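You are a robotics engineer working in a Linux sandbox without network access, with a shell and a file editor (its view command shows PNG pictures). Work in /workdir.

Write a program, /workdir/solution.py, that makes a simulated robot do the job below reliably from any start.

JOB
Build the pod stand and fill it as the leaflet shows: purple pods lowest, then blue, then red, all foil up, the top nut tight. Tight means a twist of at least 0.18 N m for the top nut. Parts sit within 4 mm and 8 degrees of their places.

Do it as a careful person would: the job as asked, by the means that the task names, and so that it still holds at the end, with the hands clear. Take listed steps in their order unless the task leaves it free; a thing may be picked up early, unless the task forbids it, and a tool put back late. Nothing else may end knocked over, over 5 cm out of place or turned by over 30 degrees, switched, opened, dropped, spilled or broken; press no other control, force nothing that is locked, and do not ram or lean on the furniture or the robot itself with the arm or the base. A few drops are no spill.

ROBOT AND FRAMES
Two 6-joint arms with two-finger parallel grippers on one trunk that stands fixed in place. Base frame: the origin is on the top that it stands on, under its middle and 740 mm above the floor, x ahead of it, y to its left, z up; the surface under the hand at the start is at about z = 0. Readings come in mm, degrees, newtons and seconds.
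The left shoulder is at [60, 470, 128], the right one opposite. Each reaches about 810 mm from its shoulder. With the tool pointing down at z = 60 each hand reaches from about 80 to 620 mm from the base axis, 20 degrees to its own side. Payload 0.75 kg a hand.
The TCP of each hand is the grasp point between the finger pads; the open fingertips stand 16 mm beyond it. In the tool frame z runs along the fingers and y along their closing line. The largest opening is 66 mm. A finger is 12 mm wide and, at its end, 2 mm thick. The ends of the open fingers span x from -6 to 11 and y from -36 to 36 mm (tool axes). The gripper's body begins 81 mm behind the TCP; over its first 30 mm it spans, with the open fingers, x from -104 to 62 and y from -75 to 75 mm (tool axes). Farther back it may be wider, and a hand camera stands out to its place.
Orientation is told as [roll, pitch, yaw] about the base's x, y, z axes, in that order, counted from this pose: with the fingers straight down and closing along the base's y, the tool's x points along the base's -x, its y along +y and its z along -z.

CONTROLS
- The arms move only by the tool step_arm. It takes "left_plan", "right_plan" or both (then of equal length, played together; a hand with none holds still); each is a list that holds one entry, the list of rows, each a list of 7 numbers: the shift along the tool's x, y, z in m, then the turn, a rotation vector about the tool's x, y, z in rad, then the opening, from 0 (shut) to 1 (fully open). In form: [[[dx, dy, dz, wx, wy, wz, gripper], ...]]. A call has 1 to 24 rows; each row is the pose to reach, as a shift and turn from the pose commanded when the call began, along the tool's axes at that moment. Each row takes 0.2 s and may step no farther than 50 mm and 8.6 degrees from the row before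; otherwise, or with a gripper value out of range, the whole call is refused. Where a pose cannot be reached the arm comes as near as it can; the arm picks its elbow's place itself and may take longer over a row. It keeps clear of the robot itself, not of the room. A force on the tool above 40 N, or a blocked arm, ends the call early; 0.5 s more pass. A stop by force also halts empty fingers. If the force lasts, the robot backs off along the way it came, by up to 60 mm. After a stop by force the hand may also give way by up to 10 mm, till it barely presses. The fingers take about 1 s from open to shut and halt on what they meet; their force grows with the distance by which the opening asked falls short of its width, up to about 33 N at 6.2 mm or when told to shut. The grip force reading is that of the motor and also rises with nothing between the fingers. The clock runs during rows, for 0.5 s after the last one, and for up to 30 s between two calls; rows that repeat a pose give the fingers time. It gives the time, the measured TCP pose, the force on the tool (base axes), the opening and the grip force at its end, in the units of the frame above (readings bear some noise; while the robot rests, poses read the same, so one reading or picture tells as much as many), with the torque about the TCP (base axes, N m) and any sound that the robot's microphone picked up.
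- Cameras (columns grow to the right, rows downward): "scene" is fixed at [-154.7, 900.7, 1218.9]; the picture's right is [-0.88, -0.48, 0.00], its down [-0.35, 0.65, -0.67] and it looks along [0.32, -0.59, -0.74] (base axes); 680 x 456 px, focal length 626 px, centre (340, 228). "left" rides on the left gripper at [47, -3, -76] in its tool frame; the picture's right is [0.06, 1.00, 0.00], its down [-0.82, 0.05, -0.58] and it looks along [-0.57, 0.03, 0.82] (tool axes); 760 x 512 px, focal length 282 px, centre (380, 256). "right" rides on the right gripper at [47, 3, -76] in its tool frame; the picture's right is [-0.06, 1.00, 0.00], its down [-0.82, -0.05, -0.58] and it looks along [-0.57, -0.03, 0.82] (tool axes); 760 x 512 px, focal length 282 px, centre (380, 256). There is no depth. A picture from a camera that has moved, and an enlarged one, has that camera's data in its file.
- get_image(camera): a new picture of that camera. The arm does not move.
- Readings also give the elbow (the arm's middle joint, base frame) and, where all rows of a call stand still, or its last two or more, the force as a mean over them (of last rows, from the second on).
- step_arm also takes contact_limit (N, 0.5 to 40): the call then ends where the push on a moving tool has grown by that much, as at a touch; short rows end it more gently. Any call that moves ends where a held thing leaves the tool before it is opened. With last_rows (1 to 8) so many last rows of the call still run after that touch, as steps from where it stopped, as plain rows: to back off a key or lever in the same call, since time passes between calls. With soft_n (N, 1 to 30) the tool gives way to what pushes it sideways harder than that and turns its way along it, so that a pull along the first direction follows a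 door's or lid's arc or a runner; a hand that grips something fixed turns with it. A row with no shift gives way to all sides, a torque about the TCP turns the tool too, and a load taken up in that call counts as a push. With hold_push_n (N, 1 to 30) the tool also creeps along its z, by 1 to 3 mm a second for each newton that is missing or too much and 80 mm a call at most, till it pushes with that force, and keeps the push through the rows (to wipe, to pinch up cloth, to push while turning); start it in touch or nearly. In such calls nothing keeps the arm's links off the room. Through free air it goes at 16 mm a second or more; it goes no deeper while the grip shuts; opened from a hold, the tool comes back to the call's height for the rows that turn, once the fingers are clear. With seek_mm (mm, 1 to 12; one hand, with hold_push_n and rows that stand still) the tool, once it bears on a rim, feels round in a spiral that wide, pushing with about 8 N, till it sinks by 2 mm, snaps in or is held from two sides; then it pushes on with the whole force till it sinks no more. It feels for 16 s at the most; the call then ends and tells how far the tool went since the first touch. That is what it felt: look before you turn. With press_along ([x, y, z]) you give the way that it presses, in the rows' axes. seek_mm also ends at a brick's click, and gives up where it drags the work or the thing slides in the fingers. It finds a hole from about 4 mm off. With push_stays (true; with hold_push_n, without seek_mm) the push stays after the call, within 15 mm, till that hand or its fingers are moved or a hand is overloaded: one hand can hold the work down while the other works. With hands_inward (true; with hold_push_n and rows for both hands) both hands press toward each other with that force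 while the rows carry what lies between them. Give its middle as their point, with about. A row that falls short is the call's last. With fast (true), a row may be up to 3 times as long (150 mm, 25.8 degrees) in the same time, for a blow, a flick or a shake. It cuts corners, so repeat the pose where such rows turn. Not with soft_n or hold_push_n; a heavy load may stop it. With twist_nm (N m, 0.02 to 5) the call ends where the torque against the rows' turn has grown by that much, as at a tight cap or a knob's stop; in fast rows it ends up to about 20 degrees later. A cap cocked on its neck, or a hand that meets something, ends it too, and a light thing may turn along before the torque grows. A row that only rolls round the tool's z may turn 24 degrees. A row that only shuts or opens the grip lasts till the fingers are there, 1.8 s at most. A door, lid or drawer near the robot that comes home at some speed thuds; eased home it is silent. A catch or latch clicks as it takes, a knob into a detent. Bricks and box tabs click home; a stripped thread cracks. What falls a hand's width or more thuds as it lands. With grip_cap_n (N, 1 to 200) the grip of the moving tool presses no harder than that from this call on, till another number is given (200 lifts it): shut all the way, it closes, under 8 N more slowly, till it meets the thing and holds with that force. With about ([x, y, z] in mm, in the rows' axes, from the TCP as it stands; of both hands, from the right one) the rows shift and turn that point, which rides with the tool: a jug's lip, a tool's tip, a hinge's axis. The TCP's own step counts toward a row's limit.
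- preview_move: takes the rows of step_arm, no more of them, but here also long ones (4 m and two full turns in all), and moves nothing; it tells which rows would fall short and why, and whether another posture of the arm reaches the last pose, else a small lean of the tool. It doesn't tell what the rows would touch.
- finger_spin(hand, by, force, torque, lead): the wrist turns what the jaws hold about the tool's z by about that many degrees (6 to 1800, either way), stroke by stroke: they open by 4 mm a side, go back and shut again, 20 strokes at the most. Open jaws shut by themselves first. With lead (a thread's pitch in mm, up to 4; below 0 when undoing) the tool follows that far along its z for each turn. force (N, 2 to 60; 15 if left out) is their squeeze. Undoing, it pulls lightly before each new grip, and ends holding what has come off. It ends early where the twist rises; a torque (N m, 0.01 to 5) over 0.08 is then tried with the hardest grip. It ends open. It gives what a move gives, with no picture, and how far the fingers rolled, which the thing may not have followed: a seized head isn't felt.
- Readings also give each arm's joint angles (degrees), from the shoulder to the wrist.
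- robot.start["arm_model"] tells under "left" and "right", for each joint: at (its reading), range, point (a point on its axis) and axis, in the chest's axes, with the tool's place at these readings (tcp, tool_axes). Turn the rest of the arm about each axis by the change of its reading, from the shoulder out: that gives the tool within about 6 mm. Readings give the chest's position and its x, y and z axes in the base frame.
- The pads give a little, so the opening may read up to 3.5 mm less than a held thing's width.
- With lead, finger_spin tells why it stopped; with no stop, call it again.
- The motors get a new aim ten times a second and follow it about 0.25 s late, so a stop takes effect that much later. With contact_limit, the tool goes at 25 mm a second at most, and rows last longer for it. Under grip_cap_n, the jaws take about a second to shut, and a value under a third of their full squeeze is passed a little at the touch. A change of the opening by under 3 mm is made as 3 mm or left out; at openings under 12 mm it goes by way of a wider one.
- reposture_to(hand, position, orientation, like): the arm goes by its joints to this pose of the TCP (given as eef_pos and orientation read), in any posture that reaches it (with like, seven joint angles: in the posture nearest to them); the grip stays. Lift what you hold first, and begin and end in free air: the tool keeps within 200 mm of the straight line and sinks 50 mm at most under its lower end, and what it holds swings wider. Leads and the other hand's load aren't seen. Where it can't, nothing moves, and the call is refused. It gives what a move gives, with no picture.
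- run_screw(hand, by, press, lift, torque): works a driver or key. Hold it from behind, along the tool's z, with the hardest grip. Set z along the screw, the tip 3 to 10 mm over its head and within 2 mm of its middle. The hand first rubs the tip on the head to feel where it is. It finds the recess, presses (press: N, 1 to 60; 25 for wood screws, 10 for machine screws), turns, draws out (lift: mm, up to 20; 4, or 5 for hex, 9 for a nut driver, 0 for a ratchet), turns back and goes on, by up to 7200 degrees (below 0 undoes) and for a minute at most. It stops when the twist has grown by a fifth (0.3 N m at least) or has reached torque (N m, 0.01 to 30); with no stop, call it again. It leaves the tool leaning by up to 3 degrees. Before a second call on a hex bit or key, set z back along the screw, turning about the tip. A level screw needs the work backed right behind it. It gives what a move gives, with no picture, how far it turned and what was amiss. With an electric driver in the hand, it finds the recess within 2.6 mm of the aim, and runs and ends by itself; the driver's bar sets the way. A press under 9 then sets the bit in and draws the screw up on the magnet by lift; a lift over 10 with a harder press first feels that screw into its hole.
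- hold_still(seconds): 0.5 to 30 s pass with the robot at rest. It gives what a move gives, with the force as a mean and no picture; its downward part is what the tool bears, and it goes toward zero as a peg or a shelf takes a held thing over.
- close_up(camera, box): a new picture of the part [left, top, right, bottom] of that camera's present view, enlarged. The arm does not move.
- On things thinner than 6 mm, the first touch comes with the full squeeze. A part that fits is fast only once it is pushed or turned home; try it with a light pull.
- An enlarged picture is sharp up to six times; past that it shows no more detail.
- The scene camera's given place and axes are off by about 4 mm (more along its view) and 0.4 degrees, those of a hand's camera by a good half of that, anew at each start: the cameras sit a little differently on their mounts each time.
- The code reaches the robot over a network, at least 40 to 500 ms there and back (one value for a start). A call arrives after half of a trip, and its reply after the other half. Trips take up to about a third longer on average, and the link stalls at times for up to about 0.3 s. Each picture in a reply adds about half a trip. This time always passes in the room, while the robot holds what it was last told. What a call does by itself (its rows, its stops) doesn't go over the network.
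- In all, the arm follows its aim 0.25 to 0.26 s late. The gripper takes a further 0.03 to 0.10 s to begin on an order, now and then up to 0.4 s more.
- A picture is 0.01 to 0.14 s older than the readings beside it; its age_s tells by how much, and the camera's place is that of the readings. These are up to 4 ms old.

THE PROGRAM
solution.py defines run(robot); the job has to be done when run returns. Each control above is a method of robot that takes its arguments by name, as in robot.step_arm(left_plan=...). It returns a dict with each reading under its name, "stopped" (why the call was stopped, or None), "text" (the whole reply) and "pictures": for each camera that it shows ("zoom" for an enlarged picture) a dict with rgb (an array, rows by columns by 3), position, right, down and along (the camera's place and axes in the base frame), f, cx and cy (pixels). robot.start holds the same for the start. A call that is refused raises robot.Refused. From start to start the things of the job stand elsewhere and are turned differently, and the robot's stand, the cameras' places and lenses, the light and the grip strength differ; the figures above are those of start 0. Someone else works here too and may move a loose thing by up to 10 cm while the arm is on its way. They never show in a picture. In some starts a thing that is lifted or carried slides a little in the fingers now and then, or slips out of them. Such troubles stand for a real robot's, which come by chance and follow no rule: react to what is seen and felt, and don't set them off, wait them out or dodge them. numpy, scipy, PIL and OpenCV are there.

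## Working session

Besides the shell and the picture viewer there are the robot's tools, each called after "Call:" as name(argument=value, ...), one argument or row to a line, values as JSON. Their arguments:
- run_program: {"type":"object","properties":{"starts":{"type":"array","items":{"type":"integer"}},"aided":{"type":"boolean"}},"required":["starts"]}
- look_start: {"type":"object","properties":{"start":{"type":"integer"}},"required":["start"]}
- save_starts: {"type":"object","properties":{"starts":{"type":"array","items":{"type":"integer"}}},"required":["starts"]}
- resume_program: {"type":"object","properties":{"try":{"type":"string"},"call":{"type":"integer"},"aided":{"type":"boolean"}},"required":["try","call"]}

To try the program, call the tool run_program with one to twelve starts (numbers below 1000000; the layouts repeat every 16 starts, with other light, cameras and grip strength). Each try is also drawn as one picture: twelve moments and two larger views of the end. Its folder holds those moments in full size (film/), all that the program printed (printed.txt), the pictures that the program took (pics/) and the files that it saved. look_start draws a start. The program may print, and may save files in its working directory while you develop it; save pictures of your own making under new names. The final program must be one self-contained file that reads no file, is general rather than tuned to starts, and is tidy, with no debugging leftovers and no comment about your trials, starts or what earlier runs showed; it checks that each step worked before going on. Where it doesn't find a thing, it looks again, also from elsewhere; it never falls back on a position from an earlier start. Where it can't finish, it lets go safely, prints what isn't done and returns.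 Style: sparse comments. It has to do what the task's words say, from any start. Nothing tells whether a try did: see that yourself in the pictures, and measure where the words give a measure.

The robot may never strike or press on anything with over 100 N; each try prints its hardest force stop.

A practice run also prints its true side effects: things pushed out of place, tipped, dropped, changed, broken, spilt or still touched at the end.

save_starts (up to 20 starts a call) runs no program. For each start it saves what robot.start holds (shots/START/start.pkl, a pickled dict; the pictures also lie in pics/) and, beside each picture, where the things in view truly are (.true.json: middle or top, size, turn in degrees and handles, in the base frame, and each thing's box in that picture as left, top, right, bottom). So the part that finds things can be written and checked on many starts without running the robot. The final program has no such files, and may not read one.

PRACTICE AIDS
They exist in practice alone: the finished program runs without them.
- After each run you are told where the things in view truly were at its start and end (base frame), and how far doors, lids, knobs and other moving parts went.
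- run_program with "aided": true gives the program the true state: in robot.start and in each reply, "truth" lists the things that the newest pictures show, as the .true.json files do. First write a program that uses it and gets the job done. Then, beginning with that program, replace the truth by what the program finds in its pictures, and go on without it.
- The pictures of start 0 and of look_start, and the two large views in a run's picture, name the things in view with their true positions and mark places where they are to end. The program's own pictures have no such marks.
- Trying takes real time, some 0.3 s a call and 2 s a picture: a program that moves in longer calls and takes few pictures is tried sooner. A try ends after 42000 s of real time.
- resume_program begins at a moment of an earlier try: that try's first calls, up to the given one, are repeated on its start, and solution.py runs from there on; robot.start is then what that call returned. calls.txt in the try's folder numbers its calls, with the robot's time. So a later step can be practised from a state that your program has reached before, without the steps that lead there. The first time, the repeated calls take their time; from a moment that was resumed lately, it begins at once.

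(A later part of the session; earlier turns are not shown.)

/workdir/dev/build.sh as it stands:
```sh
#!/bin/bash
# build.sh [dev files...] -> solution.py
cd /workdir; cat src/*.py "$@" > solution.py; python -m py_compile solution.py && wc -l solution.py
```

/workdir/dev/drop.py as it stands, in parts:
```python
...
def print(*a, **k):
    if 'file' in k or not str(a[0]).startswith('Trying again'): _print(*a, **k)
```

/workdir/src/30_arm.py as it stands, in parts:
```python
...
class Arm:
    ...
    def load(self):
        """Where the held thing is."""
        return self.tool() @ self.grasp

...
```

Call:
run_program(
  starts=[46,49,43,44,47],
  aided=true,
)

```text
start 46: the program ran to its end; ended at 1468 s after 733 calls; force stops 0; side effects: none; picture: runs/055_start46/film.png
truly, at the start (base frame, mm): pod tier middle [126.0, 259.0, 7.0], turned 174.0 degrees; ristretto coffee pod middle [370.0, -121.0, 14.0], turned -121.0 degrees; ristretto coffee pod middle [520.0, -212.0, 14.0], turned 14.0 degrees; ristretto coffee pod middle [328.0, -364.0, 14.0], turned -166.0 degrees; ristretto coffee pod middle [143.0, -347.0, 14.0], turned -177.0 degrees; post middle [614.0, 303.0, 37.0], turned -12.0 degrees; pod tier middle [323.0, 379.0, 7.0], turned 23.0 degrees; lungo coffee pod middle [243.0, -335.0, 14.0], turned 107.0 degrees; lungo coffee pod middle [448.0, -109.0, 14.0], turned 176.0 degrees; lungo coffee pod middle [426.0, -480.0, 14.0], turned -84.0 degrees; lungo coffee pod middle [260.0, -231.0, 14.0], turned 2.0 degrees; post middle [417.0, 162.0, 37.0], turned -95.0 degrees; pod tier middle [545.0, 153.0, 7.0], turned 137.0 degrees; decaf coffee pod middle [219.0, -116.0, 14.0], turned 16.0 degrees; decaf coffee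 pod middle [454.0, -289.0, 14.0], turned 51.0 degrees; decaf coffee pod middle [233.0, 103.0, 14.0], turned 14.0 degrees
truly, at the end (base frame, mm): pod tier middle [345.0, 20.0, 139.0], turned -178.0 degrees; ristretto coffee pod middle [346.0, 68.0, 34.0], turned -107.0 degrees; ristretto coffee pod middle [346.0, -27.0, 34.0], turned 44.0 degrees; ristretto coffee pod middle [298.0, 20.0, 34.0], turned -167.0 degrees; ristretto coffee pod middle [393.0, 21.0, 34.0], turned 21.0 degrees; post middle [345.0, 20.0, 125.0], turned -86.0 degrees; pod tier middle [345.0, 20.0, 81.0], turned 0.0 degrees; lungo coffee pod middle [298.0, 19.0, 92.0], turned 93.0 degrees; lungo coffee pod middle [346.0, -28.0, 92.0], turned 21.0 degrees; lungo coffee pod middle [345.0, 68.0, 92.0], turned -29.0 degrees; post middle [345.0, 20.0, 67.0], turned -88.0 degrees; pod tier middle [345.0, 20.0, 23.0], turned 90.0 degrees; decaf coffee pod middle [343.0, 67.0, 150.0], turned -29.0 degrees; decaf coffee pod middle [298.0, 18.0, 150.0], turned 69.0 degrees; decaf coffee pod middle [392.0, 21.0, 150.0], turned 1.0 degrees; decaf coffee pod middle [347.0, -29.0, 149.0], turned -154.0 degrees
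Trying again: a pod may have left its cup.
The stand is built and filled, and its nut is tight.

start 49: the program ran to its end; ended at 1701 s after 798 calls; force stops 0; side effects: none; picture: runs/055_start49/film.png
truly, at the start (base frame, mm): pod tier middle [206.0, 219.0, 7.0], turned -19.0 degrees; ristretto coffee pod middle [180.0, 81.0, 14.0], turned -99.0 degrees; ristretto coffee pod middle [96.0, -313.0, 14.0], turned 41.0 degrees; ristretto coffee pod middle [483.0, -165.0, 14.0], turned -79.0 degrees; ristretto coffee pod middle [463.0, -314.0, 14.0], turned -4.0 degrees; post middle [519.0, 42.0, 37.0], turned 119.0 degrees; pod tier middle [238.0, 450.0, 7.0], turned 95.0 degrees; lungo coffee pod middle [186.0, -228.0, 14.0], turned 175.0 degrees; lungo coffee pod middle [269.0, -282.0, 14.0], turned 5.0 degrees; lungo coffee pod middle [400.0, -124.0, 14.0], turned -156.0 degrees; lungo coffee pod middle [336.0, -262.0, 14.0], turned 74.0 degrees; post middle [335.0, 174.0, 37.0], turned 120.0 degrees; pod tier middle [555.0, 200.0, 7.0], turned 179.0 degrees; decaf coffee pod middle [405.0, -372.0, 14.0], turned -92.0 degrees; decaf coffee pod middle [487.0, -415.0, 14.0], turned 93.0 degrees; decaf coffee pod middle [211.0, -134.0, 14.0], turned -42.0 degrees
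truly, at the end (base frame, mm): pod tier middle [345.0, 20.0, 81.0], turned 1.0 degrees; ristretto coffee pod middle [347.0, -28.0, 34.0], turned -124.0 degrees; ristretto coffee pod middle [393.0, 22.0, 34.0], turned 133.0 degrees; ristretto coffee pod middle [344.0, 67.0, 34.0], turned -47.0 degrees; ristretto coffee pod middle [297.0, 19.0, 34.0], turned 10.0 degrees; post middle [345.0, 20.0, 67.0], turned 92.0 degrees; pod tier middle [345.0, 20.0, 139.0], turned -177.0 degrees; lungo coffee pod middle [393.0, 20.0, 91.0], turned -138.0 degrees; lungo coffee pod middle [298.0, 20.0, 92.0], turned 66.0 degrees; lungo coffee pod middle [345.0, 67.0, 92.0], turned -141.0 degrees; lungo coffee pod middle [346.0, -28.0, 92.0], turned 60.0 degrees; post middle [345.0, 20.0, 125.0], turned 95.0 degrees; pod tier middle [345.0, 20.0, 23.0], turned -178.0 degrees; decaf coffee pod middle [343.0, 67.0, 150.0], turned 2.0 degrees; decaf coffee pod middle [297.0, 17.0, 150.0], turned 172.0 degrees; decaf coffee pod middle [393.0, 23.0, 149.0], turned -100.0 degrees
Trying again: the nut does not enter its seat.
The stand is built and filled, and its nut is tight.

start 43: the program ran to its end; ended at 1405 s after 692 calls; force stops 0; side effects: none; picture: runs/055_start43/film.png
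truly, at the start (base frame, mm): pod tier middle [265.0, 204.0, 7.0], turned 52.0 degrees; ristretto coffee pod middle [379.0, -335.0, 14.0], turned 14.0 degrees; ristretto coffee pod middle [408.0, -93.0, 14.0], turned 74.0 degrees; ristretto coffee pod middle [183.0, -263.0, 14.0], turned -143.0 degrees; ristretto coffee pod middle [526.0, -121.0, 14.0], turned 115.0 degrees; post middle [258.0, -91.0, 37.0], turned 71.0 degrees; pod tier middle [272.0, 462.0, 7.0], turned 122.0 degrees; lungo coffee pod middle [311.0, -215.0, 14.0], turned 105.0 degrees; lungo coffee pod middle [94.0, -96.0, 14.0], turned -22.0 degrees; lungo coffee pod middle [512.0, -415.0, 14.0], turned -172.0 degrees; lungo coffee pod middle [507.0, -196.0, 14.0], turned -76.0 degrees; post middle [451.0, -250.0, 37.0], turned 101.0 degrees; pod tier middle [520.0, 205.0, 7.0], turned -88.0 degrees; decaf coffee pod middle [340.0, -102.0, 14.0], turned -56.0 degrees; decaf coffee pod middle [513.0, -308.0, 14.0], turned 93.0 degrees; decaf coffee pod middle [319.0, -474.0, 14.0], turned 39.0 degrees
truly, at the end (base frame, mm): pod tier middle [345.0, 20.0, 81.0], turned -3.0 degrees; ristretto coffee pod middle [346.0, 69.0, 34.0], turned 0.0 degrees; ristretto coffee pod middle [345.0, -27.0, 34.0], turned 89.0 degrees; ristretto coffee pod middle [298.0, 21.0, 34.0], turned 173.0 degrees; ristretto coffee pod middle [394.0, 21.0, 34.0], turned 129.0 degrees; post middle [345.0, 20.0, 125.0], turned 90.0 degrees; pod tier middle [345.0, 20.0, 139.0], turned 90.0 degrees; lungo coffee pod middle [343.0, -27.0, 92.0], turned 72.0 degrees; lungo coffee pod middle [393.0, 17.0, 92.0], turned -100.0 degrees; lungo coffee pod middle [297.0, 23.0, 92.0], turned -144.0 degrees; lungo coffee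 pod middle [348.0, 68.0, 91.0], turned -49.0 degrees; post middle [345.0, 20.0, 67.0], turned 89.0 degrees; pod tier middle [345.0, 20.0, 23.0], turned -90.0 degrees; decaf coffee pod middle [345.0, 68.0, 149.0], turned -85.0 degrees; decaf coffee pod middle [345.0, -27.0, 150.0], turned 125.0 degrees; decaf coffee pod middle [298.0, 20.0, 150.0], turned 56.0 degrees
Trying again: the purple pod is no longer there.
The stand is built and filled, and its nut is tight.

start 44: the program ran to its end; ended at 1428 s after 711 calls; force stops 0; side effects: none; picture: runs/055_start44/film.png
truly, at the start (base frame, mm): pod tier middle [234.0, 207.0, 7.0], turned -9.0 degrees; ristretto coffee pod middle [490.0, -13.0, 14.0], turned -31.0 degrees; ristretto coffee pod middle [385.0, -447.0, 14.0], turned -97.0 degrees; ristretto coffee pod middle [509.0, -130.0, 14.0], turned 30.0 degrees; ristretto coffee pod middle [355.0, -252.0, 14.0], turned -174.0 degrees; post middle [489.0, -203.0, 37.0], turned 22.0 degrees; pod tier middle [244.0, 436.0, 7.0], turned -149.0 degrees; lungo coffee pod middle [150.0, -321.0, 14.0], turned -11.0 degrees; lungo coffee pod middle [399.0, -320.0, 14.0], turned 41.0 degrees; lungo coffee pod middle [344.0, -171.0, 14.0], turned -47.0 degrees; post middle [418.0, 180.0, 37.0], turned 8.0 degrees; pod tier middle [543.0, 211.0, 7.0], turned -66.0 degrees; decaf coffee pod middle [525.0, 56.0, 14.0], turned 131.0 degrees; decaf coffee pod middle [267.0, -357.0, 14.0], turned -159.0 degrees; decaf coffee pod middle [162.0, -246.0, 14.0], turned -15.0 degrees; decaf coffee pod middle [134.0, 4.0, 14.0], turned 48.0 degrees
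truly, at the end (base frame, mm): pod tier middle [345.0, 20.0, 81.0], turned 1.0 degrees; ristretto coffee pod middle [344.0, 68.0, 34.0], turned -15.0 degrees; ristretto coffee pod middle [393.0, 20.0, 34.0], turned -5.0 degrees; ristretto coffee pod middle [297.0, 19.0, 34.0], turned 61.0 degrees; ristretto coffee pod middle [345.0, -28.0, 34.0], turned -113.0 degrees; post middle [345.0, 20.0, 125.0], turned 94.0 degrees; pod tier middle [345.0, 20.0, 139.0], turned -177.0 degrees; lungo coffee pod middle [346.0, -27.0, 92.0], turned 110.0 degrees; lungo coffee pod middle [392.0, 21.0, 92.0], turned 102.0 degrees; lungo coffee pod middle [298.0, 20.0, 92.0], turned -2.0 degrees; lungo coffee pod middle [344.0, 67.0, 92.0], turned 177.0 degrees; post middle [345.0, 20.0, 67.0], turned 1.0 degrees; pod tier middle [345.0, 20.0, 23.0], turned -89.0 degrees; decaf coffee pod middle [347.0, -27.0, 150.0], turned 119.0 degrees; decaf coffee pod middle [343.0, 67.0, 150.0], turned -169.0 degrees; decaf coffee pod middle [393.0, 21.0, 150.0], turned -73.0 degrees
The stand is built and filled, and its nut is tight.

start 47: the program ran to its end; ended at 1671 s after 740 calls; force stops 0; side effects: none; picture: runs/055_start47/film.png
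truly, at the start (base frame, mm): pod tier middle [302.0, 211.0, 7.0], turned -84.0 degrees; ristretto coffee pod middle [200.0, 30.0, 14.0], turned -14.0 degrees; ristretto coffee pod middle [321.0, -322.0, 14.0], turned 161.0 degrees; ristretto coffee pod middle [444.0, -420.0, 14.0], turned -151.0 degrees; ristretto coffee pod middle [425.0, -121.0, 14.0], turned -172.0 degrees; post middle [433.0, 128.0, 37.0], turned -169.0 degrees; pod tier middle [238.0, 414.0, 7.0], turned -111.0 degrees; lungo coffee pod middle [160.0, -59.0, 14.0], turned 73.0 degrees; lungo coffee pod middle [496.0, 28.0, 14.0], turned 20.0 degrees; lungo coffee pod middle [505.0, -75.0, 14.0], turned -34.0 degrees; lungo coffee pod middle [125.0, -228.0, 14.0], turned 150.0 degrees; post middle [558.0, 75.0, 37.0], turned 118.0 degrees; pod tier middle [534.0, 250.0, 7.0], turned 103.0 degrees; decaf coffee pod middle [567.0, 8.0, 14.0], turned 152.0 degrees; decaf coffee pod middle [378.0, -395.0, 14.0], turned 114.0 degrees; decaf coffee pod middle [64.0, -326.0, 14.0], turned 77.0 degrees
truly, at the end (base frame, mm): pod tier middle [345.0, 20.0, 81.0], turned -92.0 degrees; ristretto coffee pod middle [345.0, -28.0, 34.0], turned 2.0 degrees; ristretto coffee pod middle [393.0, 20.0, 34.0], turned -125.0 degrees; ristretto coffee pod middle [298.0, 21.0, 34.0], turned -62.0 degrees; ristretto coffee pod middle [345.0, 69.0, 34.0], turned -157.0 degrees; post middle [345.0, 20.0, 125.0], turned -180.0 degrees; pod tier middle [345.0, 20.0, 139.0], turned 1.0 degrees; lungo coffee pod middle [347.0, 67.0, 92.0], turned 86.0 degrees; lungo coffee pod middle [344.0, -28.0, 92.0], turned 3.0 degrees; lungo coffee pod middle [298.0, 22.0, 92.0], turned -8.0 degrees; lungo coffee pod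 middle [393.0, 17.0, 92.0], turned 56.0 degrees; post middle [345.0, 20.0, 67.0], turned 89.0 degrees; pod tier middle [345.0, 20.0, 23.0], turned 90.0 degrees; decaf coffee pod middle [346.0, -28.0, 150.0], turned 138.0 degrees; decaf coffee pod middle [345.0, 68.0, 149.0], turned -155.0 degrees; decaf coffee pod middle [393.0, 20.0, 149.0], turned -101.0 degrees
Trying again: a pose is out of reach.
The stand is built and filled, and its nut is tight.
```

```bash
cd /workdir && cp bak/final_a.py solution.py; for r in $(ls -dt runs/* | head -5); do echo == $r; grep -E "SQ" $r/log.txt | sed -n '/untwist SQ/,$p' | sed "s/[(')]//g; s/\[twist.*seen/seen/" | cut -c1-190; done
```

```text
== runs/055_start49
 >#762 untwist SQ 2 tiers
SQ #763 seen [-4.7, -3.8] true [tier, 2, post, 0, tier, -2, post, 0, tier, -1]
SQ #768 seen [-4.6, -3.7] true [tier, 2, post, 0, tier, -2, post, 1, tier, -1]
SQ #770 seen [-3.7, -2.8] true [tier, 2, post, 1, tier, -1, post, 2, tier, 0]
SQ #772 seen [-4.0, -2.2] true [tier, 2, post, 1, tier, -1, post, 2, tier, 1]
SQ #774 seen [-2.9, -0.3] true [tier, 2, post, 1, tier, 0, post, 4, tier, 3]
SQ #776 seen [-2.6, 1.1] true [tier, 2, post, 3, tier, 1, post, 5, tier, 4]
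SQ #779 seen [-2.4, 0.4] true [tier, 2, post, 2, tier, 1, post, 5, tier, 3]
 >#779 untwist SQ 1 tiers
SQ #780 seen [-2.6, 0.4] true [tier, 2, post, 2, tier, 1, post, 5, tier, 3]
SQ #786 [look_under, advance, advance] seen [-2.3, 0.3] true [tier, 2, post, 2, tier, 1, post, 5, tier, 3]
SQ #789 [look_under, advance, advance] seen [-1.4, 1.8] true [tier, 2, post, 2, tier, 1, post, 5, tier, 3]
SQ #791 [look_under, advance, advance] seen [-0.7, 1.6] true [tier, 2, post, 2, tier, 1, post, 5, tier, 3]
SQ #794 [look_under, advance, advance] seen [-1.2, 1.7] true [tier, 2, post, 2, tier, 1, post, 5, tier, 3]
SQ base 8 [tier, 2, post, 2, tier, 1, post, 5, tier, 3]
SQ base 16 [tier, 2, post, 2, tier, 1, post, 5, tier, 3]
SQ base 23 [tier, 2, post, 2, tier, 1, post, 5, tier, 3]
== runs/055_start47
 >#705 untwist SQ 2 tiers
SQ #706 seen [-3.1, -0.4] true [tier, 0, post, -2, tier, -3, post, -1, tier, 0]
SQ #713 seen [-3.2, -0.6] true [tier, 0, post, -2, tier, -3, post, -1, tier, 0]
SQ #715 seen [-2.6, 0.3] true [tier, 0, post, -1, tier, -2, post, 0, tier, 1]
SQ #717 seen [-1.9, 1.0] true [tier, 0, post, -1, tier, -2, post, 0, tier, 1]
SQ #720 seen [-2.0, 1.0] true [tier, 0, post, -1, tier, -2, post, 0, tier, 1]
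 >#720 untwist SQ 1 tiers
SQ #721 seen [-2.0, 1.0] true [tier, 0, post, -1, tier, -2, post, 0, tier, 1]
SQ #727 [look_under, advance, advance] seen [-2.2, 1.2] true [tier, 0, post, -1, tier, -2, post, 0, tier, 1]
SQ #730 [look_under, advance, advance] seen [-2.1, 0.7] true [tier, 0, post, -1, tier, -2, post, 0, tier, 1]
SQ #733 [look_under, advance, advance] seen [-1.8, 1.5] true [tier, 0, post, -1, tier, -2, post, 0, tier, 1]
SQ #736 [look_under, advance, advance] seen [-2.4, 0.9] true [tier, 0, post, -1, tier, -2, post, 0, tier, 1]
SQ base 8 [tier, 0, post, -1, tier, -2, post, 0, tier, 1]
SQ base 16 [tier, 0, post, -1, tier, -2, post, 0, tier, 1]
SQ base 23 [tier, 0, post, -1, tier, -2, post, 0, tier, 1]
== runs/055_start46
 >#697 untwist SQ 2 tiers
SQ #698 seen [-3.7, -4.6] true [tier, 0, post, -1, tier, -3, post, -1, tier, -3]
SQ #705 seen [-3.6, -4.2] true [tier, 0, post, -1, tier, -3, post, -1, tier, -3]
SQ #707 seen [-3.0, -3.8] true [tier, 0, post, -1, tier, -3, post, -1, tier, -3]
SQ #709 seen [-2.9, -1.7] true [tier, 0, post, -1, tier, -2, post, 1, tier, -1]
SQ #711 seen [-2.3, -0.4] true [tier, 0, post, 0, tier, -1, post, 3, tier, 1]
SQ #713 seen [-0.3, 1.4] true [tier, 0, post, 2, tier, 0, post, 4, tier, 2]
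SQ #716 seen [-0.5, 1.0] true [tier, 0, post, 2, tier, 0, post, 4, tier, 2]
 >#716 untwist SQ 1 tiers
SQ #717 seen [-0.5, 1.1] true [tier, 0, post, 2, tier, 0, post, 4, tier, 2]
SQ #723 [look_under, advance, advance] seen [0.1, 1.9] true [tier, 0, post, 2, tier, 0, post, 4, tier, 2]
SQ #726 [look_under, advance, advance] seen [-1.1, 0.7] true [tier, 0, post, 2, tier, 0, post, 4, tier, 2]
SQ #729 [look_under, advance, advance] seen [0.7, 2.6] true [tier, 0, post, 2, tier, 0, post, 4, tier, 2]
SQ base 8 [tier, 0, post, 2, tier, 0, post, 4, tier, 2]
SQ base 16 [tier, 0, post, 2, tier, 0, post, 4, tier, 2]
SQ base 23 [tier, 0, post, 2, tier, 0, post, 4, tier, 2]
== runs/055_start44
 >#678 untwist SQ 2 tiers
SQ #679 seen [-3.0, -2.7] true [tier, 1, post, -1, tier, -2, post, 0, tier, -2]
SQ #683 seen [-3.2, -2.7] true [tier, 1, post, -1, tier, -2, post, 0, tier, -1]
SQ #685 seen [-2.4, -1.8] true [tier, 1, post, 0, tier, -1, post, 1, tier, -1]
SQ #687 seen [-2.1, -1.2] true [tier, 1, post, 0, tier, -1, post, 1, tier, 0]
SQ #689 seen [-2.0, 0.0] true [tier, 1, post, 0, tier, -1, post, 2, tier, 1]
SQ #691 seen [-0.8, 1.4] true [tier, 1, post, 1, tier, 1, post, 4, tier, 3]
SQ #694 seen [-0.7, 1.5] true [tier, 1, post, 1, tier, 1, post, 4, tier, 3]
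 >#694 untwist SQ 1 tiers
SQ #695 seen [-0.6, 1.5] true [tier, 1, post, 1, tier, 1, post, 4, tier, 3]
SQ #701 [look_under, advance, advance] seen [-0.0, 2.0] true [tier, 1, post, 1, tier, 1, post, 4, tier, 3]
SQ #704 [look_under, advance, advance] seen [-0.3, 1.5] true [tier, 1, post, 1, tier, 1, post, 4, tier, 3]
SQ #707 [look_under, advance, advance] seen [0.6, 2.4] true [tier, 1, post, 1, tier, 1, post, 4, tier, 3]
SQ base 8 [tier, 1, post, 1, tier, 1, post, 4, tier, 3]
SQ base 16 [tier, 1, post, 1, tier, 1, post, 4, tier, 3]
SQ base 23 [tier, 1, post, 1, tier, 1, post, 4, tier, 3]
== runs/055_start43
 >#665 untwist SQ 2 tiers
SQ #666 seen [-3.1, -0.2] true [tier, 0, post, -1, tier, -4, post, 0, tier, 0]
SQ #670 seen [-3.0, 0.2] true [tier, 0, post, -1, tier, -3, post, 0, tier, 0]
SQ #672 seen [-2.5, 0.9] true [tier, 0, post, -1, tier, -3, post, 1, tier, 1]
SQ #675 seen [-2.8, 0.0] true [tier, 0, post, -1, tier, -3, post, 0, tier, 0]
 >#675 untwist SQ 1 tiers
SQ #676 seen [-2.8, 0.0] true [tier, 0, post, -1, tier, -3, post, 0, tier, 0]
SQ #682 [look_under, advance, advance] seen [-2.9, 0.5] true [tier, 0, post, -1, tier, -3, post, 0, tier, 0]
SQ #685 [look_under, advance, advance] seen [-2.7, 0.1] true [tier, 0, post, -1, tier, -3, post, 0, tier, 0]
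SQ #688 [look_under, advance, advance] seen [-2.9, 0.5] true [tier, 0, post, -1, tier, -3, post, 0, tier, 0]
SQ base 8 [tier, 0, post, -1, tier, -3, post, 0, tier, 0]
SQ base 16 [tier, 0, post, -1, tier, -3, post, 0, tier, 0]
SQ base 23 [tier, 0, post, -1, tier, -3, post, 0, tier, 0]
```

```bash
cd /workdir && for s in 47 49 46; do echo "=== $s"; grep -n -B22 -A6 "^TROUBLE" runs/055_start$s/log.txt | cut -c1-190; done
```

```text
=== 47
411-  #430 set_fingers w 37.1 gf 7.4 F [ 4.7  3.1 -0.1] M [ -2.   8. -15.]
412-  #431 take True w 37.1 q [ 27.2  -6.7 130.4 -30.2  48.   80.3]
413-== #431 t 886.4 cpu 153 built 16 loose 4 red pod held
414-    fit#434 sight_held red pod good 1.00 seen 0.97 size 472 d [ 0.4  0.   0.4  0.9 -0.4  0. ]
415-    fit#434 sight_stand stand good 0.72 seen 0.50 size 1593 d [-0.9 -2.6  0.8 -0.1 -0.1  0.1]
416-  #435 settle [-0.6  0.2 -0.2  0.3 -0.1  0.2]
417-  #436 touch [ 0.4  0.3 -1.1 -0.2  0.1  0.1] w 37.1 gf 7.1 F [0.2 1.1 3.3] M [-11.   1.   6.]
418-  #437 touch [ 0.6  0.4 -0.1 -0.  -0.1 -0.1] w 37.1 gf 6.8 F [ 5.9 12.8  2.6] M [-8.  4. -4.]
419-    fit#438 sight_held red pod good 0.85 seen 0.70 size 343 d [-0.2 -0.4  0.2 -0.3 -0.1 -0. ]
420-    fit#438 sight_held red pod good 0.84 seen 0.70 size 343 d [-0.2 -0.5  0.3 -0.3 -0.1 -0. ]
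421-  #439 set_fingers w 47.1 gf 0.0 F [ 6.9 11.1  2.5] M [-10.   2.   0.]
422-  #442 set_fingers w 66.0 gf 0.1 F [ 0.1  0.3 -3.9] M [ 9. -7. -7.]
423-    fit#443 sight_stand stand good 0.71 seen 0.52 size 1410 d [ 0.4 -0.   1.  -0.3 -0.1 -0. ]
424-    fit#443 judge red pod good 0.98 seen 0.72 size 242 d [ 0.3  0.4 -0.7 -0.4  0.7  0. ]
425-    fit#443 judge red pod good 1.00 seen 0.19 size 70 d [ 0.7  0.  -0.5 -0.2  0.6 -0. ]
426-    fit#443 judge red pod good 0.00 seen 0.00 size 0 d [0. 0. 0. 0. 0. 0.]
427-    fit#443 judge red pod good 0.00 seen 0.00 size 0 d [0. 0. 0. 0. 0. 0.]
428-== #443 t 908.0 cpu 155 built 17 loose 4 
429- >#443 take red pod [  62.1 -326.8    0. ] lean 0 right tilt 33 heading -45 cost 4.8
430-    fit#446 sight red pod good 0.96 seen 1.00 size 344 d [-0.1  0.1  1.5  0.1  0.3 -0. ]
431-    !#447 step_arm None ["right hand out of reach, approached as far as the arm can: row 5 (row 5: the arm would meet the robot's body; short by 6.0 mm and 0.0 degrees)"] ['play', 'lead'
432-  #447 take raised Interrupted: a pose is out of reach
433:TROUBLE #447 a pose is out of reach
434- >#449 inspect 
435-    fit#452 sight_stand stand good 0.83 seen 1.00 size 1941 d [ 0.6  2.7  1.  -0.4  0.2 -0.2]
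436-    fit#452 judge tier good 0.81 seen 0.68 size 1114 d [-0.  -0.   0.   0.1 -0.1  0.1]
437-    fit#452 judge red pod good 0.99 seen 0.71 size 211 d [ 0.9  0.2 -0.5  1.  -0.7  0. ]
438-    fit#452 judge red pod good 1.00 seen 0.70 size 151 d [-0.4 -0.5 -1.2  0.8  0.3 -0. ]
439-    fit#452 judge red pod good 1.00 seen 0.76 size 244 d [-0.6  0.4  0.9  0.   0.8  0. ]
=== 49
581-    fit#577 sight_tiers stand good 0.64 seen 0.77 size 952 d [-0.2 -0.4 -0.5 -0.1  0.1 -0.4]
582-  #577 sight_tiers [-2.1, -1.5]
583-SQ #577 ['look_under', 'advance', 'advance'] seen [-2.1, -1.5] true [('tier', 2), ('post', 0), ('tier', 0), ('post', 0), ('tier', 0)]
584-    fit#577 judge red pod good 0.64 seen 0.71 size 145 d [-0.5 -0.8 -0.8  1.7  0.   0. ]
585-    fit#577 judge red pod good 0.63 seen 0.71 size 144 d [-0.5 -1.9 -1.1  1.6  0.   0. ]
586-  #577 review []
587-  #577 look_under built 20
588-== #577 t 1125.8 cpu 194 built 20 loose 1 
589- >#577 take nut [ 426.8 -234.2    0. ] lean 0 right tilt 26 heading 75 cost 0.7
590-    fit#580 sight nut good 0.97 seen 1.00 size 230 d [-0.  -0.   0.8  0.1  0.   0. ]
591-    fit#582 sight nut good 0.95 seen 1.00 size 326 d [-0.3 -0.1  1.3  0.2 -0.1 -0. ]
592-  #582 settle [-0.2 -0.   1.5 -0.1 -0.2  0.1]
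593-  #585 settle [ 0.2 -0.1  0.4  0.  -0.1  0.1]
594-  #586 set_fingers w 26.7 gf 32.5 F [-2.2  0.1  0.1] M [ 4.  4. -3.]
595-  #587 take True w 26.7 q [ 23.4  11.2 109.9  28.4  46.  -69.3]
596-== #587 t 1149.8 cpu 196 built 20 loose 0 nut held
597-    fit#591 sight_held nut good 0.84 seen 0.97 size 334 d [-0.2 -0.3  1.2 -0.5  0.4 -0. ]
598-    fit#591 sight_stand stand good 0.87 seen 0.65 size 779 d [ 0.3 -3.1  0.7  0.1 -0.2  0. ]
599-  #593 settle [-0.   0.3 -0.3  0.  -0.   0. ]
600-  #594 rub r 1.5 [-0.6  2.4  0.8  0.7 -0.5  0.1] w 26.7 gf 33.2 F [-3.2 -7.9 -1.4] M [ 2. -7.  6.]
601-  #595 rub r 2.5 [-0.5  2.8  0.8  1.  -0.5  0.1] w 26.7 gf 33.1 F [-3.7 -7.8  1.3] M [ 8.  0. -2.]
602-  #596 rub r 4 [-0.4  0.6  0.7  0.9  0.   0. ] w 26.7 gf 33.4 F [-4.1 -8.2 -0.5] M [ 6. -4. -8.]
603:TROUBLE #596 the nut does not enter its seat
604-  #597 set_fingers w 26.7 gf 33.2 F [-4.6 -7.1 -0.6] M [ 7. -3. -6.]
605-    fit#598 sight_held nut good 0.76 seen 0.97 size 335 d [ 0.1  0.1 -0.   0.5 -0.5 -0. ]
606- >#599 inspect 
607-    fit#603 sight_stand stand good 0.76 seen 0.96 size 1014 d [0.5 3.7 1.1 0.3 0.4 1. ]
608-    fit#603 judge lid good 0.87 seen 0.99 size 800 d [-0.   0.2  0.3  0.1  0.3 -0. ]
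609-    fit#603 judge lid good 0.87 seen 0.99 size 800 d [-0.   0.2  0.3  0.1  0.3 -0. ]
=== 46
467-  #479 settle [-0.7  0.1  0.2  0.3 -0.1  0.2]
468-  #480 set_fingers w 26.7 gf 32.9 F [-0.2 -0.6  3. ] M [6. 8. 1.]
469-  #481 take True w 26.7 q [ 27.4   5.3 115.8  36.2  50.3 -78.3]
470-== #481 t 859.6 cpu 164 built 18 loose 2 top post held
471-    fit#484 sight_held top post good 0.88 seen 0.97 size 699 d [-0.4 -1.4  2.   0.3 -0.2 -0. ]
472-    fit#484 sight_held top post good 0.89 seen 0.97 size 699 d [-0.4 -1.3  2.   0.3 -0.2 -0. ]
473-    fit#485 show_socket top post good 0.98 seen 0.58 size 885 d [ 1.4  1.1 -1.8 -0.8  1.  -2.2]
474-    fit#485 show_socket socket good 1.00 seen 1.00 size 513 d [ 0.  -0.3  0.1  0.1 -0.1 -0.4]
475-    fit#488 sight_held top post good 0.82 seen 0.89 size 643 d [-0.   0.2 -0.2  1.3 -0.  -0. ]
476-    fit#488 sight_held top post good 0.86 seen 0.94 size 676 d [-0.   0.2 -0.2  1.  -0.  -0. ]
477-    fit#488 sight_stand stand good 0.60 seen 0.65 size 1996 d [-0.8  0.5 -0.8 -0.1 -0.   0.1]
478-  #493 settle [-0.4  0.7  0.7  0.2 -0.   0. ]
479-  #494 rub r 1.5 [-0.5 -0.8 -8.9 -0.1  0.2  0. ] w 26.7 gf 33.0 F [-5.4 -6.6 -3. ] M [ 4. -7.  3.]
480-  #495 touch [ 0.1  1.3  4.8  0.9 -0.2 -0.3] w 26.7 gf 33.0 F [ 3.2  3.6 10.3] M [-25.   7.  -8.]
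481-  #496 touch [-0.3 -0.8  0.5  0.1 -0.2  0.1] w 26.7 gf 32.7 F [-5.3 -7.6 -1.8] M [10. -4.  3.]
482-  #496 settle [-0.3 -0.8  0.5  0.1 -0.2  0.1]
483-  #497 set_fingers w 36.8 gf 0.0 F [-4.5 -7.1 -3.1] M [ 4. -3.  4.]
484-  #500 set_fingers w 65.8 gf 0.1 F [3.6 5.4 1.4] M [-14.   0.   7.]
485-    fit#501 sight_stand stand good 0.67 seen 0.62 size 1462 d [ 0.3  0.2 -1.2  0.4  0.1  0. ]
486-    fit#501 judge top post good 0.87 seen 1.00 size 433 d [-0.  -1.   2.  -0.6 -0.2 -0. ]
487-    fit#501 judge top post good 0.87 seen 1.00 size 433 d [-0.  -1.   2.1 -0.6 -0.2 -0. ]
488-    fit#501 judge red pod good 1.00 seen 0.47 size 161 d [ 0.1 -2.3  4.6  0.8 -0.4  0. ]
489:TROUBLE #501 a pod may have left its cup
490- >#501 inspect 
491-    fit#503 sight_stand stand good 0.65 seen 0.95 size 1752 d [ 0.6 -0.4 -1.2 -0.1  0.  -0. ]
492-    fit#503 judge tier good 0.48 seen 0.41 size 637 d [-0.  -0.3  1.  -2.4  1.1 -0.7]
493-    fit#503 judge tier good 0.46 seen 0.42 size 659 d [-0.2 -0.6  1.6 -2.9  1.3 -0.8]
494-    fit#503 judge red pod good 1.00 seen 0.70 size 204 d [-1.5 -1.3  4.7  1.7  0.4 -0. ]
495-    fit#503 judge red pod good 0.97 seen 0.71 size 158 d [ 0.2  0.2 -0.6  0.3 -0.4  0. ]
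```

```bash
cd /workdir && cat src/70_handle.py
```

```text
# ---------------------------------------------------------------- handling

class Handler(Watcher):
    def take(self, option):
        """Picks a thing up, unless a close look calls for a new plan; tells whether it did."""
        thing, arm, grip = option.thing, option.arm, option.grip
        kind, before = thing.kind, thing.T
        self.tried.append(option)
        view = self.scan_from(arm, arm.joints(drawn_back(grip.hand(before, option.heading, option.tilt))))
        if thing not in self.loose or thing.kind is not kind or self.adopt(view, thing):
            return False
        if not self.sight(view, thing):
            self.forget(thing)
            return False
        if 10 * DEG < lean_of(before) < 150 * DEG and kind.radius < 30:
            swing = wrap(lie_of(thing.T) - lie_of(before))
        else:
            swing = wrap(yaw_of(thing.T) - yaw_of(before), QUARTER) * (kind.square and lean_of(before) < QUARTER)
        H = grip.hand(thing.T, option.heading + swing, option.tilt)
        changed = apart(before, thing.T) > 12 or abs(lean_of(thing.T) - lean_of(before)) > 12 * DEG or abs(swing) > 12 * DEG
        if changed or np.isinf(self.rater(arm, thing, grip.taking, LIFT)(H)):
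            self.tried.remove(option)
            return False
        arm.opening = grip.taking
        arm.glide(raised(H, 15))
        if not self.sight(arm.look(), thing):
            self.forget(thing)
            raise Trouble(f"the {kind.name} is no longer there")
        H = grip.hand(thing.T, option.heading + swing, option.tilt)
        arm.settle(raised(H, 15), 1.5, 2)
        arm.glide(H, 6.0)
        if arm.tool()[2, 3] > H[2, 3] + 7:
            raise Trouble("the fingers have met something")
        arm.settle(H, 0.9, 4)
        arm.set_fingers(0, grip.force)
        if not grip.holds(arm.width):
            raise Trouble(f"the fingers missed the {kind.name}")
        self.loose.remove(thing)
        arm.held, arm.grip, arm.grasp, arm.attempts = thing, grip, inverse(arm.tool()) @ thing.T, 0
        arm.grasp[1, 3] -= carry(arm.grasp, grip.height * UP)[1]
        arm.glide(raised(H, LIFT), 14.0)
        return True

    def hover(self, arm, seat):
        self.park(self.other(arm))
        self.go(arm, arm.joints(raised(seat.T, seat.hover) @ inverse(arm.grasp)), 28.0)

    def release(self, arm):
        thing, H = arm.held, arm.tool()
        thing.T = arm.load()
        if lean_of(thing.T) < thing.kind.steady + 3 * DEG and thing.T[2, 3] < 12:
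            thing.T = level(thing.T)
        self.loose.append(thing)
        arm.held = None
        arm.set_fingers(arm.grip.leaving)
        self.withdraw(arm, H)
        return thing

    def withdraw(self, arm, H):
        arm.glide(raised(H, 18), 12.0)
        arm.glide(drawn_back(H), 16.0)
        arm.set_fingers(OPEN)

    def put_down(self, arm):
        """Sets the held thing down on a free place on the table."""
        kind, seat = arm.held.kind, self.landing(arm)
        self.hover(arm, seat)
        seen = self.sight_held(self.scan(arm))
        others = np.vstack([thing.drums() for thing in self.loose + self.built])
        if arm.width < 5 or gap_to_drums(moved_balls(seat.T, thing_balls(kind)), others) < 5:
            raise Trouble(f"the {kind.name} cannot be set down here")
        back = inverse(arm.grasp)
        arm.glide(raised(seat.T, 7) @ back, 8.0)
        if seen:
            arm.glide(raised(seat.T, -2) @ back, 2.5, touching=True)
        self.release(arm)

    def shift(self, thing):
        """Sets a thing upright or at a better place; if it cannot be reached, a neighbour of it."""
        near = sorted((t for t in self.loose if apart(t.T, thing.T) < 130), key=lambda t: apart(t.T, thing.T))
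        option = next(filter(None, (self.cheapest(self.shifting_options(t)) for t in near)), None)
        if option is None:
            self.forget(thing)
            raise Trouble(f"the {thing.kind.name} cannot be reached")
        if self.take(option):
            self.put_down(option.arm)

    def free(self, arm):
        """Lifts a hand clear after a step has gone wrong, and notes whether it has lost what it held."""
        if arm.held:
            arm.set_fingers(0, arm.grip.force)
            if arm.width < 5:
                arm.held.T = arm.load()
                self.forget(arm.held)
                arm.held = None
            else:
                self.sight_held(arm.look())
        elif arm.opening < 5:
            arm.set_fingers(max(arm.width + 10, 20))
        clearance = self.room(arm, load=arm.held and (arm.held.kind, arm.grasp), floor=28)
        for _ in range(5):
            H = arm.tool()
            path = arm.line(raised(H, 16)) or arm.line(H @ pose((0, 0, -16)))
            if clearance(arm.q) > 12 or path is None:
                break
            arm.follow(path, 8.0, touching=True)

    def show_socket(self, arm):
        """Lets the other hand see how the square socket under the top post is turned."""
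        viewer, s = self.other(arm), arm.sign
        tilt = min(np.arccos(-arm.grasp[2, 2]) + 15 * DEG, 52 * DEG)
        rooms = self.room(arm, load=(TOP_POST, arm.grasp), alone=True), self.room(viewer, OPEN, alone=True)
        for x in (205, 165, 450, 490):
            goals = (arm.joints(hand_pose((x, 90 * s, 300), (x / 12 - 89) * s * DEG, tilt)),
                     viewer.joints(hand_pose((x, -75 * s, 160), 88 * s * DEG, 45 * DEG)))
            if all(q is not None and clearance(q) > 15 for q, clearance in zip(goals, rooms)):
                break
        else:
            raise Trouble("there is no room to look at the top post's socket")
        self.go(arm, goals[0], 28.0)
        viewer.opening = OPEN
        self.go(viewer, goals[1])
        self.sight_held(arm.look())
        T = arm.load()
        view = viewer.look(T[:3, 3], 5)
        fingers = [(finger_shape(arm.width), arm.tool())]
        body = view.fit_well(TOP_POST, T, spread(3, 1.5 * DEG), 5, fingers)
        fit = view.fit_any_yaw(SOCKET, body.T, spread(1, np.array([1, 1, 12]) * DEG, T[:3, :3]), 1.5, fingers)
        if fit.good < 0.75:
            raise Trouble("the top post's socket was not seen")
        arm.grasp = arm.grasp @ standing(0, 0, 0, yaw_of(inverse(T) @ fit.T))

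    def line_up(self, arm):
        """Brings the held thing over its seat and measures both; returns the seat as this arm finds it."""
        kind = arm.held.kind
        for _ in range(3):
            seat = self.seating(arm, self.seats_for(kind))
            if seat is None:
                raise Trouble(f"the {kind.name} cannot be seated as it is held")
            self.hover(arm, seat)
            view = arm.look()
            if not self.sight_held(view):
                raise Trouble(f"the {kind.name} is not in the hand as it should be")
            change = self.sight_stand(view)
            if change is None:
                raise Trouble("the stand is not where it was")
            seat.T = change @ seat.T
            off = difference(arm.load(), raised(seat.T, seat.hover))
            if np.linalg.norm(off[:3]) < 9 and np.linalg.norm(off[3:]) < 8 * DEG:
                return seat
        raise Trouble(f"the {kind.name} does not stay as it is held")

    def rub(self, arm, T, radius, twist, sink):
        """Circles and twists the held thing a little about the pose T while it is pressed down by sink mm."""
        stations = []
        for k in range(1, 19):
            a, size = k * 36 * DEG, min(k, 18 - k, 3) / 3
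            shift = np.r_[size * radius * np.cos(a), size * radius * np.sin(a), -sink * min(0.3 + k / 16, 1)]
            stations.append(arm.joints(nudged(T, shift, UP * size * twist * np.sin(1.5 * a)) @ inverse(arm.grasp)))
        arm.lead(stations, touching=True)

    def lower(self, arm, seat):
        """Feels the held thing into its seat."""
        kind, back, entry = arm.held.kind, inverse(arm.grasp), raised(seat.T, seat.depth)
        entered = max(seat.depth - 4.5, 3)

        def height():
            return arm.load()[2, 3] - seat.T[2, 3]

        arm.glide(raised(entry, 5) @ back, 8.0)
        arm.settle(raised(entry, 3.5) @ back, 0.8, 4)
        if kind in PODS:
            arm.glide(raised(entry, -8) @ back, 3.0, touching=True)
        for radius, twist in ((1.5, 2), (2.5, 3), (4, 5)):
            if height() > entered:
                self.rub(arm, entry, radius, twist * DEG, 7)
        if height() > entered + 0.5:
            raise Trouble(f"the {kind.name} does not enter its seat")
        arm.glide(raised(seat.T, -1 if kind in PODS else -3) @ back, 5.0, touching=True)
        for radius, sink in ((1, 5), (1.5, 9)):
            if height() > (2.5 if kind in PODS else 1.8):
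                self.rub(arm, seat.T, radius, 1.5 * DEG, sink)
        if height() > 4:
            raise Trouble(f"the {kind.name} does not go home")
        if kind not in PODS:  # so that the stand is not under load when the fingers open
            arm.settle(raised(seat.T, height() + 0.3) @ back, 0.9, 4, touching=True)
        elif self.sight_held(arm.look()) and (height() > 5 or lean_of(arm.load()) > 11 * DEG):
            raise Trouble(f"the {kind.name} has caught on the rim of its cup")

    def insert(self, arm):
        """Puts the held thing in its place and looks whether it sits there and has left the pods in theirs."""
        arm.attempts += 1
        if arm.held.kind is TOP_POST:
            self.show_socket(arm)
        self.lower(arm, self.line_up(arm))
        thing = self.release(arm)
        view = arm.look()
        if self.sight_stand(view) is None or not self.adopt(view, thing):
            raise Trouble(f"the {thing.kind.name} does not sit right")
        if any(self.judge(view, pod, pod.T)[0] is False for pod in self.exposed() if pod.kind in PODS and pod is not thing):
            raise Trouble("a pod may have left its cup")
```

```bash
cd /workdir && sed -n 495,545p runs/055_start46/log.txt | cut -c1-170; python3 - <<'EOF'
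import pickle
f = open('/workdir/runs/055_start46/views.pkl', 'rb'); last = None
while True:
    try: v = pickle.load(f)
    except EOFError: break
    if not 380 < v['n'] < 560 or not v['truth']: continue
    tr = v['truth']; tr = tr['things'] if isinstance(tr, dict) else tr
    s = [(t['centre'], t['tilt']) for t in tr if 'decaf coffee' in t['name'] and 140 < t['centre'][2] < 165]
    if s != last and s: print(v['n'], v['caller'][0], s)
    last = s or last
EOF
```

```text
    fit#503 judge red pod good 0.97 seen 0.71 size 158 d [ 0.2  0.2 -0.6  0.3 -0.4  0. ]
    fit#503 judge red pod good 1.00 seen 0.74 size 210 d [ 0.2 -2.2  3.3 -1.1  0.1 -0. ]
    fit#503 judge red pod good 0.98 seen 0.65 size 133 d [ 0.3  0.3 -0.4 -0.1 -0.6 -0. ]
    fit#503 judge top post good 0.83 seen 1.00 size 312 d [-0.5 -0.7  2.2  0.2 -0.4 -0. ]
    fit#503 judge top post good 0.83 seen 1.00 size 312 d [-0.5 -0.8  2.5  0.3 -0.4 -0. ]
  #503 review [('t', 0), ('r', 1)]
    fit#506 sight_stand stand good 0.69 seen 0.98 size 1814 d [ 1.3  2.  -0.5 -0.   0.  -0.2]
    fit#506 judge tier good 0.54 seen 0.47 size 751 d [-0.1  0.4  1.  -0.3 -0.3 -0.3]
    fit#506 judge tier good 0.54 seen 0.47 size 747 d [-0.1  0.4  1.  -0.3 -0.4 -0.2]
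    fit#506 judge red pod good 0.98 seen 0.70 size 144 d [ 0.  -0.6  0.4  0.5  0.2  0. ]
  #506 review []
  #506 inspect built 19
== #506 t 911.6 cpu 178 built 19 loose 2 
    fit#508 sight_stand stand good 0.66 seen 0.98 size 1806 d [-0.4 -0.2 -0.3 -0.   0.1 -0.1]
 >#508 take lid [561.9 406.7   0. ] lean 0 left tilt 19 heading 1 cost 0.3
    fit#510 sight lid good 0.93 seen 0.82 size 783 d [-0.  -0.   0.1 -0.  -0.3  0. ]
    fit#512 sight lid good 0.93 seen 0.67 size 862 d [ 0.2 -0.1  0.3 -0.1 -0.5 -0. ]
  #513 settle [ 0.7 -0.4  0.  -0.1  0.   0.2]
  #516 settle [ 0.3 -0.3  0.2  0.  -0.2  0.1]
  #517 set_fingers w 30.2 gf 33.1 F [ 3.  -1.1 -0.1] M [  5. -28.  -3.]
  #518 take True w 30.2 q [-9.1 20.1 94.7  8.3 48.7 -8.8]
== #518 t 932.8 cpu 180 built 19 loose 1 lid held
    fit#522 sight_held lid good 0.93 seen 0.56 size 818 d [-0.3  0.4  0.5 -0.5 -0.1  0. ]
    fit#522 sight_stand stand good 0.00 seen 0.00 size 0 d [0. 0. 0. 0. 0. 0.]
  #527 settle [-0.6 -0.3  1.2 -0.3  0.1 -0.1]
  #528 rub r 1.5 [ 0.7  1.2 -3.3 -0.2 -0.2 -0. ] w 30.2 gf 32.7 F [ 5.3 -8.6  4.2] M [10.  1.  1.]
  #529 rub r 2.5 [-0.3  1.4 -4.9 -0.1 -0.1  0. ] w 30.2 gf 33.1 F [  6.2 -10.    4.5] M [10.  4. -7.]
  #530 touch [ 0.1  0.7  4.2 -0.5 -0.4  0.1] w 30.2 gf 33.3 F [  6.6 -10.4   3.4] M [ 8.  6. -4.]
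  #530 settle [ 0.1  0.7 -0.3 -0.5 -0.4  0.1]
  #531 set_fingers w 41.2 gf 0.0 F [ 3.2 -6.1  1.4] M [-4.  0.  1.]
  #534 set_fingers w 66.1 gf 0.3 F [-4.9  9.  -6.3] M [-7. -6. -5.]
    fit#535 sight_stand stand good 0.91 seen 0.02 size 46 d [ 0.3  0.4  0.2 -0.   0.   0. ]
    fit#535 judge lid good 0.93 seen 0.81 size 740 d [ 0.5  0.3  0.7 -0.4 -0.1 -0. ]
== #535 t 963.4 cpu 181 built 20 loose 1 
 >#535 look_under 
    fit#537 sight_tiers stand good 0.68 seen 0.95 size 3423 d [-0.1  0.8  1.6 -0.1  0.1  0.1]
    fit#537 sight_tiers stand good 0.69 seen 0.37 size 606 d [ 0.2 -0.3 -1.2 -0.  -0.  -1.4]
    fit#537 sight_tiers stand good 0.71 seen 0.58 size 886 d [ 0.2 -0.1 -0.3 -0.1  0.   0.2]
    fit#537 sight_tiers stand good 0.62 seen 0.74 size 950 d [ 0.4 -0.6 -0.7 -0.  -0.1 -0.3]
  #537 sight_tiers [0.8, 0.0]
SQ #537 ['look_under', 'advance', 'advance'] seen [0.8, 0.0] true [('tier', 0), ('post', 0), ('tier', 0), ('post', -1), ('tier', -1)]
    fit#537 judge purple pod good 0.00 seen 0.00 size 0 d [0. 0. 0. 0. 0. 0.]
    fit#537 judge purple pod good 0.00 seen 0.00 size 0 d [0. 0. 0. 0. 0. 0.]
    fit#537 judge purple pod good 0.82 seen 0.53 size 130 d [ 0.   0.2 -1.8  1.4  0.8  0. ]
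    fit#537 judge purple pod good 0.83 seen 0.55 size 135 d [-0.4  0.7 -1.4  1.6  1.3  0. ]
    fit#537 judge purple pod good 0.84 seen 0.57 size 129 d [ 0.7 -0.4 -0.6 -1.  -0.7 -0. ]
    fit#537 judge purple pod good 0.84 seen 0.56 size 128 d [ 0.9 -1.  -1.  -1.3 -0.9  0. ]
    fit#537 judge purple pod good 0.00 seen 0.00 size 0 d [0. 0. 0. 0. 0. 0.]
    fit#537 judge purple pod good 0.00 seen 0.00 size 0 d [0. 0. 0. 0. 0. 0.]
    fit#537 judge blue pod good 0.00 seen 0.00 size 0 d [0. 0. 0. 0. 0. 0.]
    fit#537 judge blue pod good 0.00 seen 0.00 size 0 d [0. 0. 0. 0. 0. 0.]
418 lower [([392.0, 19.0, 151.0], 1)]
423 insert [([392.0, 19.0, 149.0], 0)]
443 lower [([297.0, 19.0, 150.0], 1), ([392.0, 19.0, 150.0], 0)]
448 insert [([297.0, 19.0, 150.0], 0), ([392.0, 19.0, 150.0], 0)]
466 lower [([345.0, 67.0, 147.0], 4), ([297.0, 20.0, 151.0], 4), ([392.0, 20.0, 150.0], 4)]
471 insert [([346.0, 67.0, 150.0], 0), ([298.0, 20.0, 150.0], 0), ([393.0, 19.0, 150.0], 0)]
501 insert [([346.0, 67.0, 150.0], 0), ([298.0, 20.0, 150.0], 0), ([392.0, 19.0, 150.0], 0)]
535 insert [([346.0, 67.0, 150.0], 0), ([298.0, 20.0, 150.0], 0), ([392.0, 19.0, 149.0], 0)]
```

```bash
cd /workdir && dev/build.sh && cp solution.py bak/final_b.py && md5sum solution.py && awk 'length>125{print FILENAME": "FNR": "length}' solution.py; python3 - <<'EOF'
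import ast, collections
t = ast.parse(open('/workdir/solution.py').read())
cls = {c.name: c for c in t.body if isinstance(c, ast.ClassDef)}
names = collections.Counter(); c = cls['Builder']
while c:
    names.update(f.name for f in c.body if isinstance(f, ast.FunctionDef)); c = cls.get(c.bases[0].id) if c.bases else None
print('duplicate methods:', [n for n, k in names.items() if k > 1])
EOF
```

```text
2058 solution.py
31392d243db8350364c01d6b2657257f  solution.py
solution.py: 1599: 127
duplicate methods: []
```

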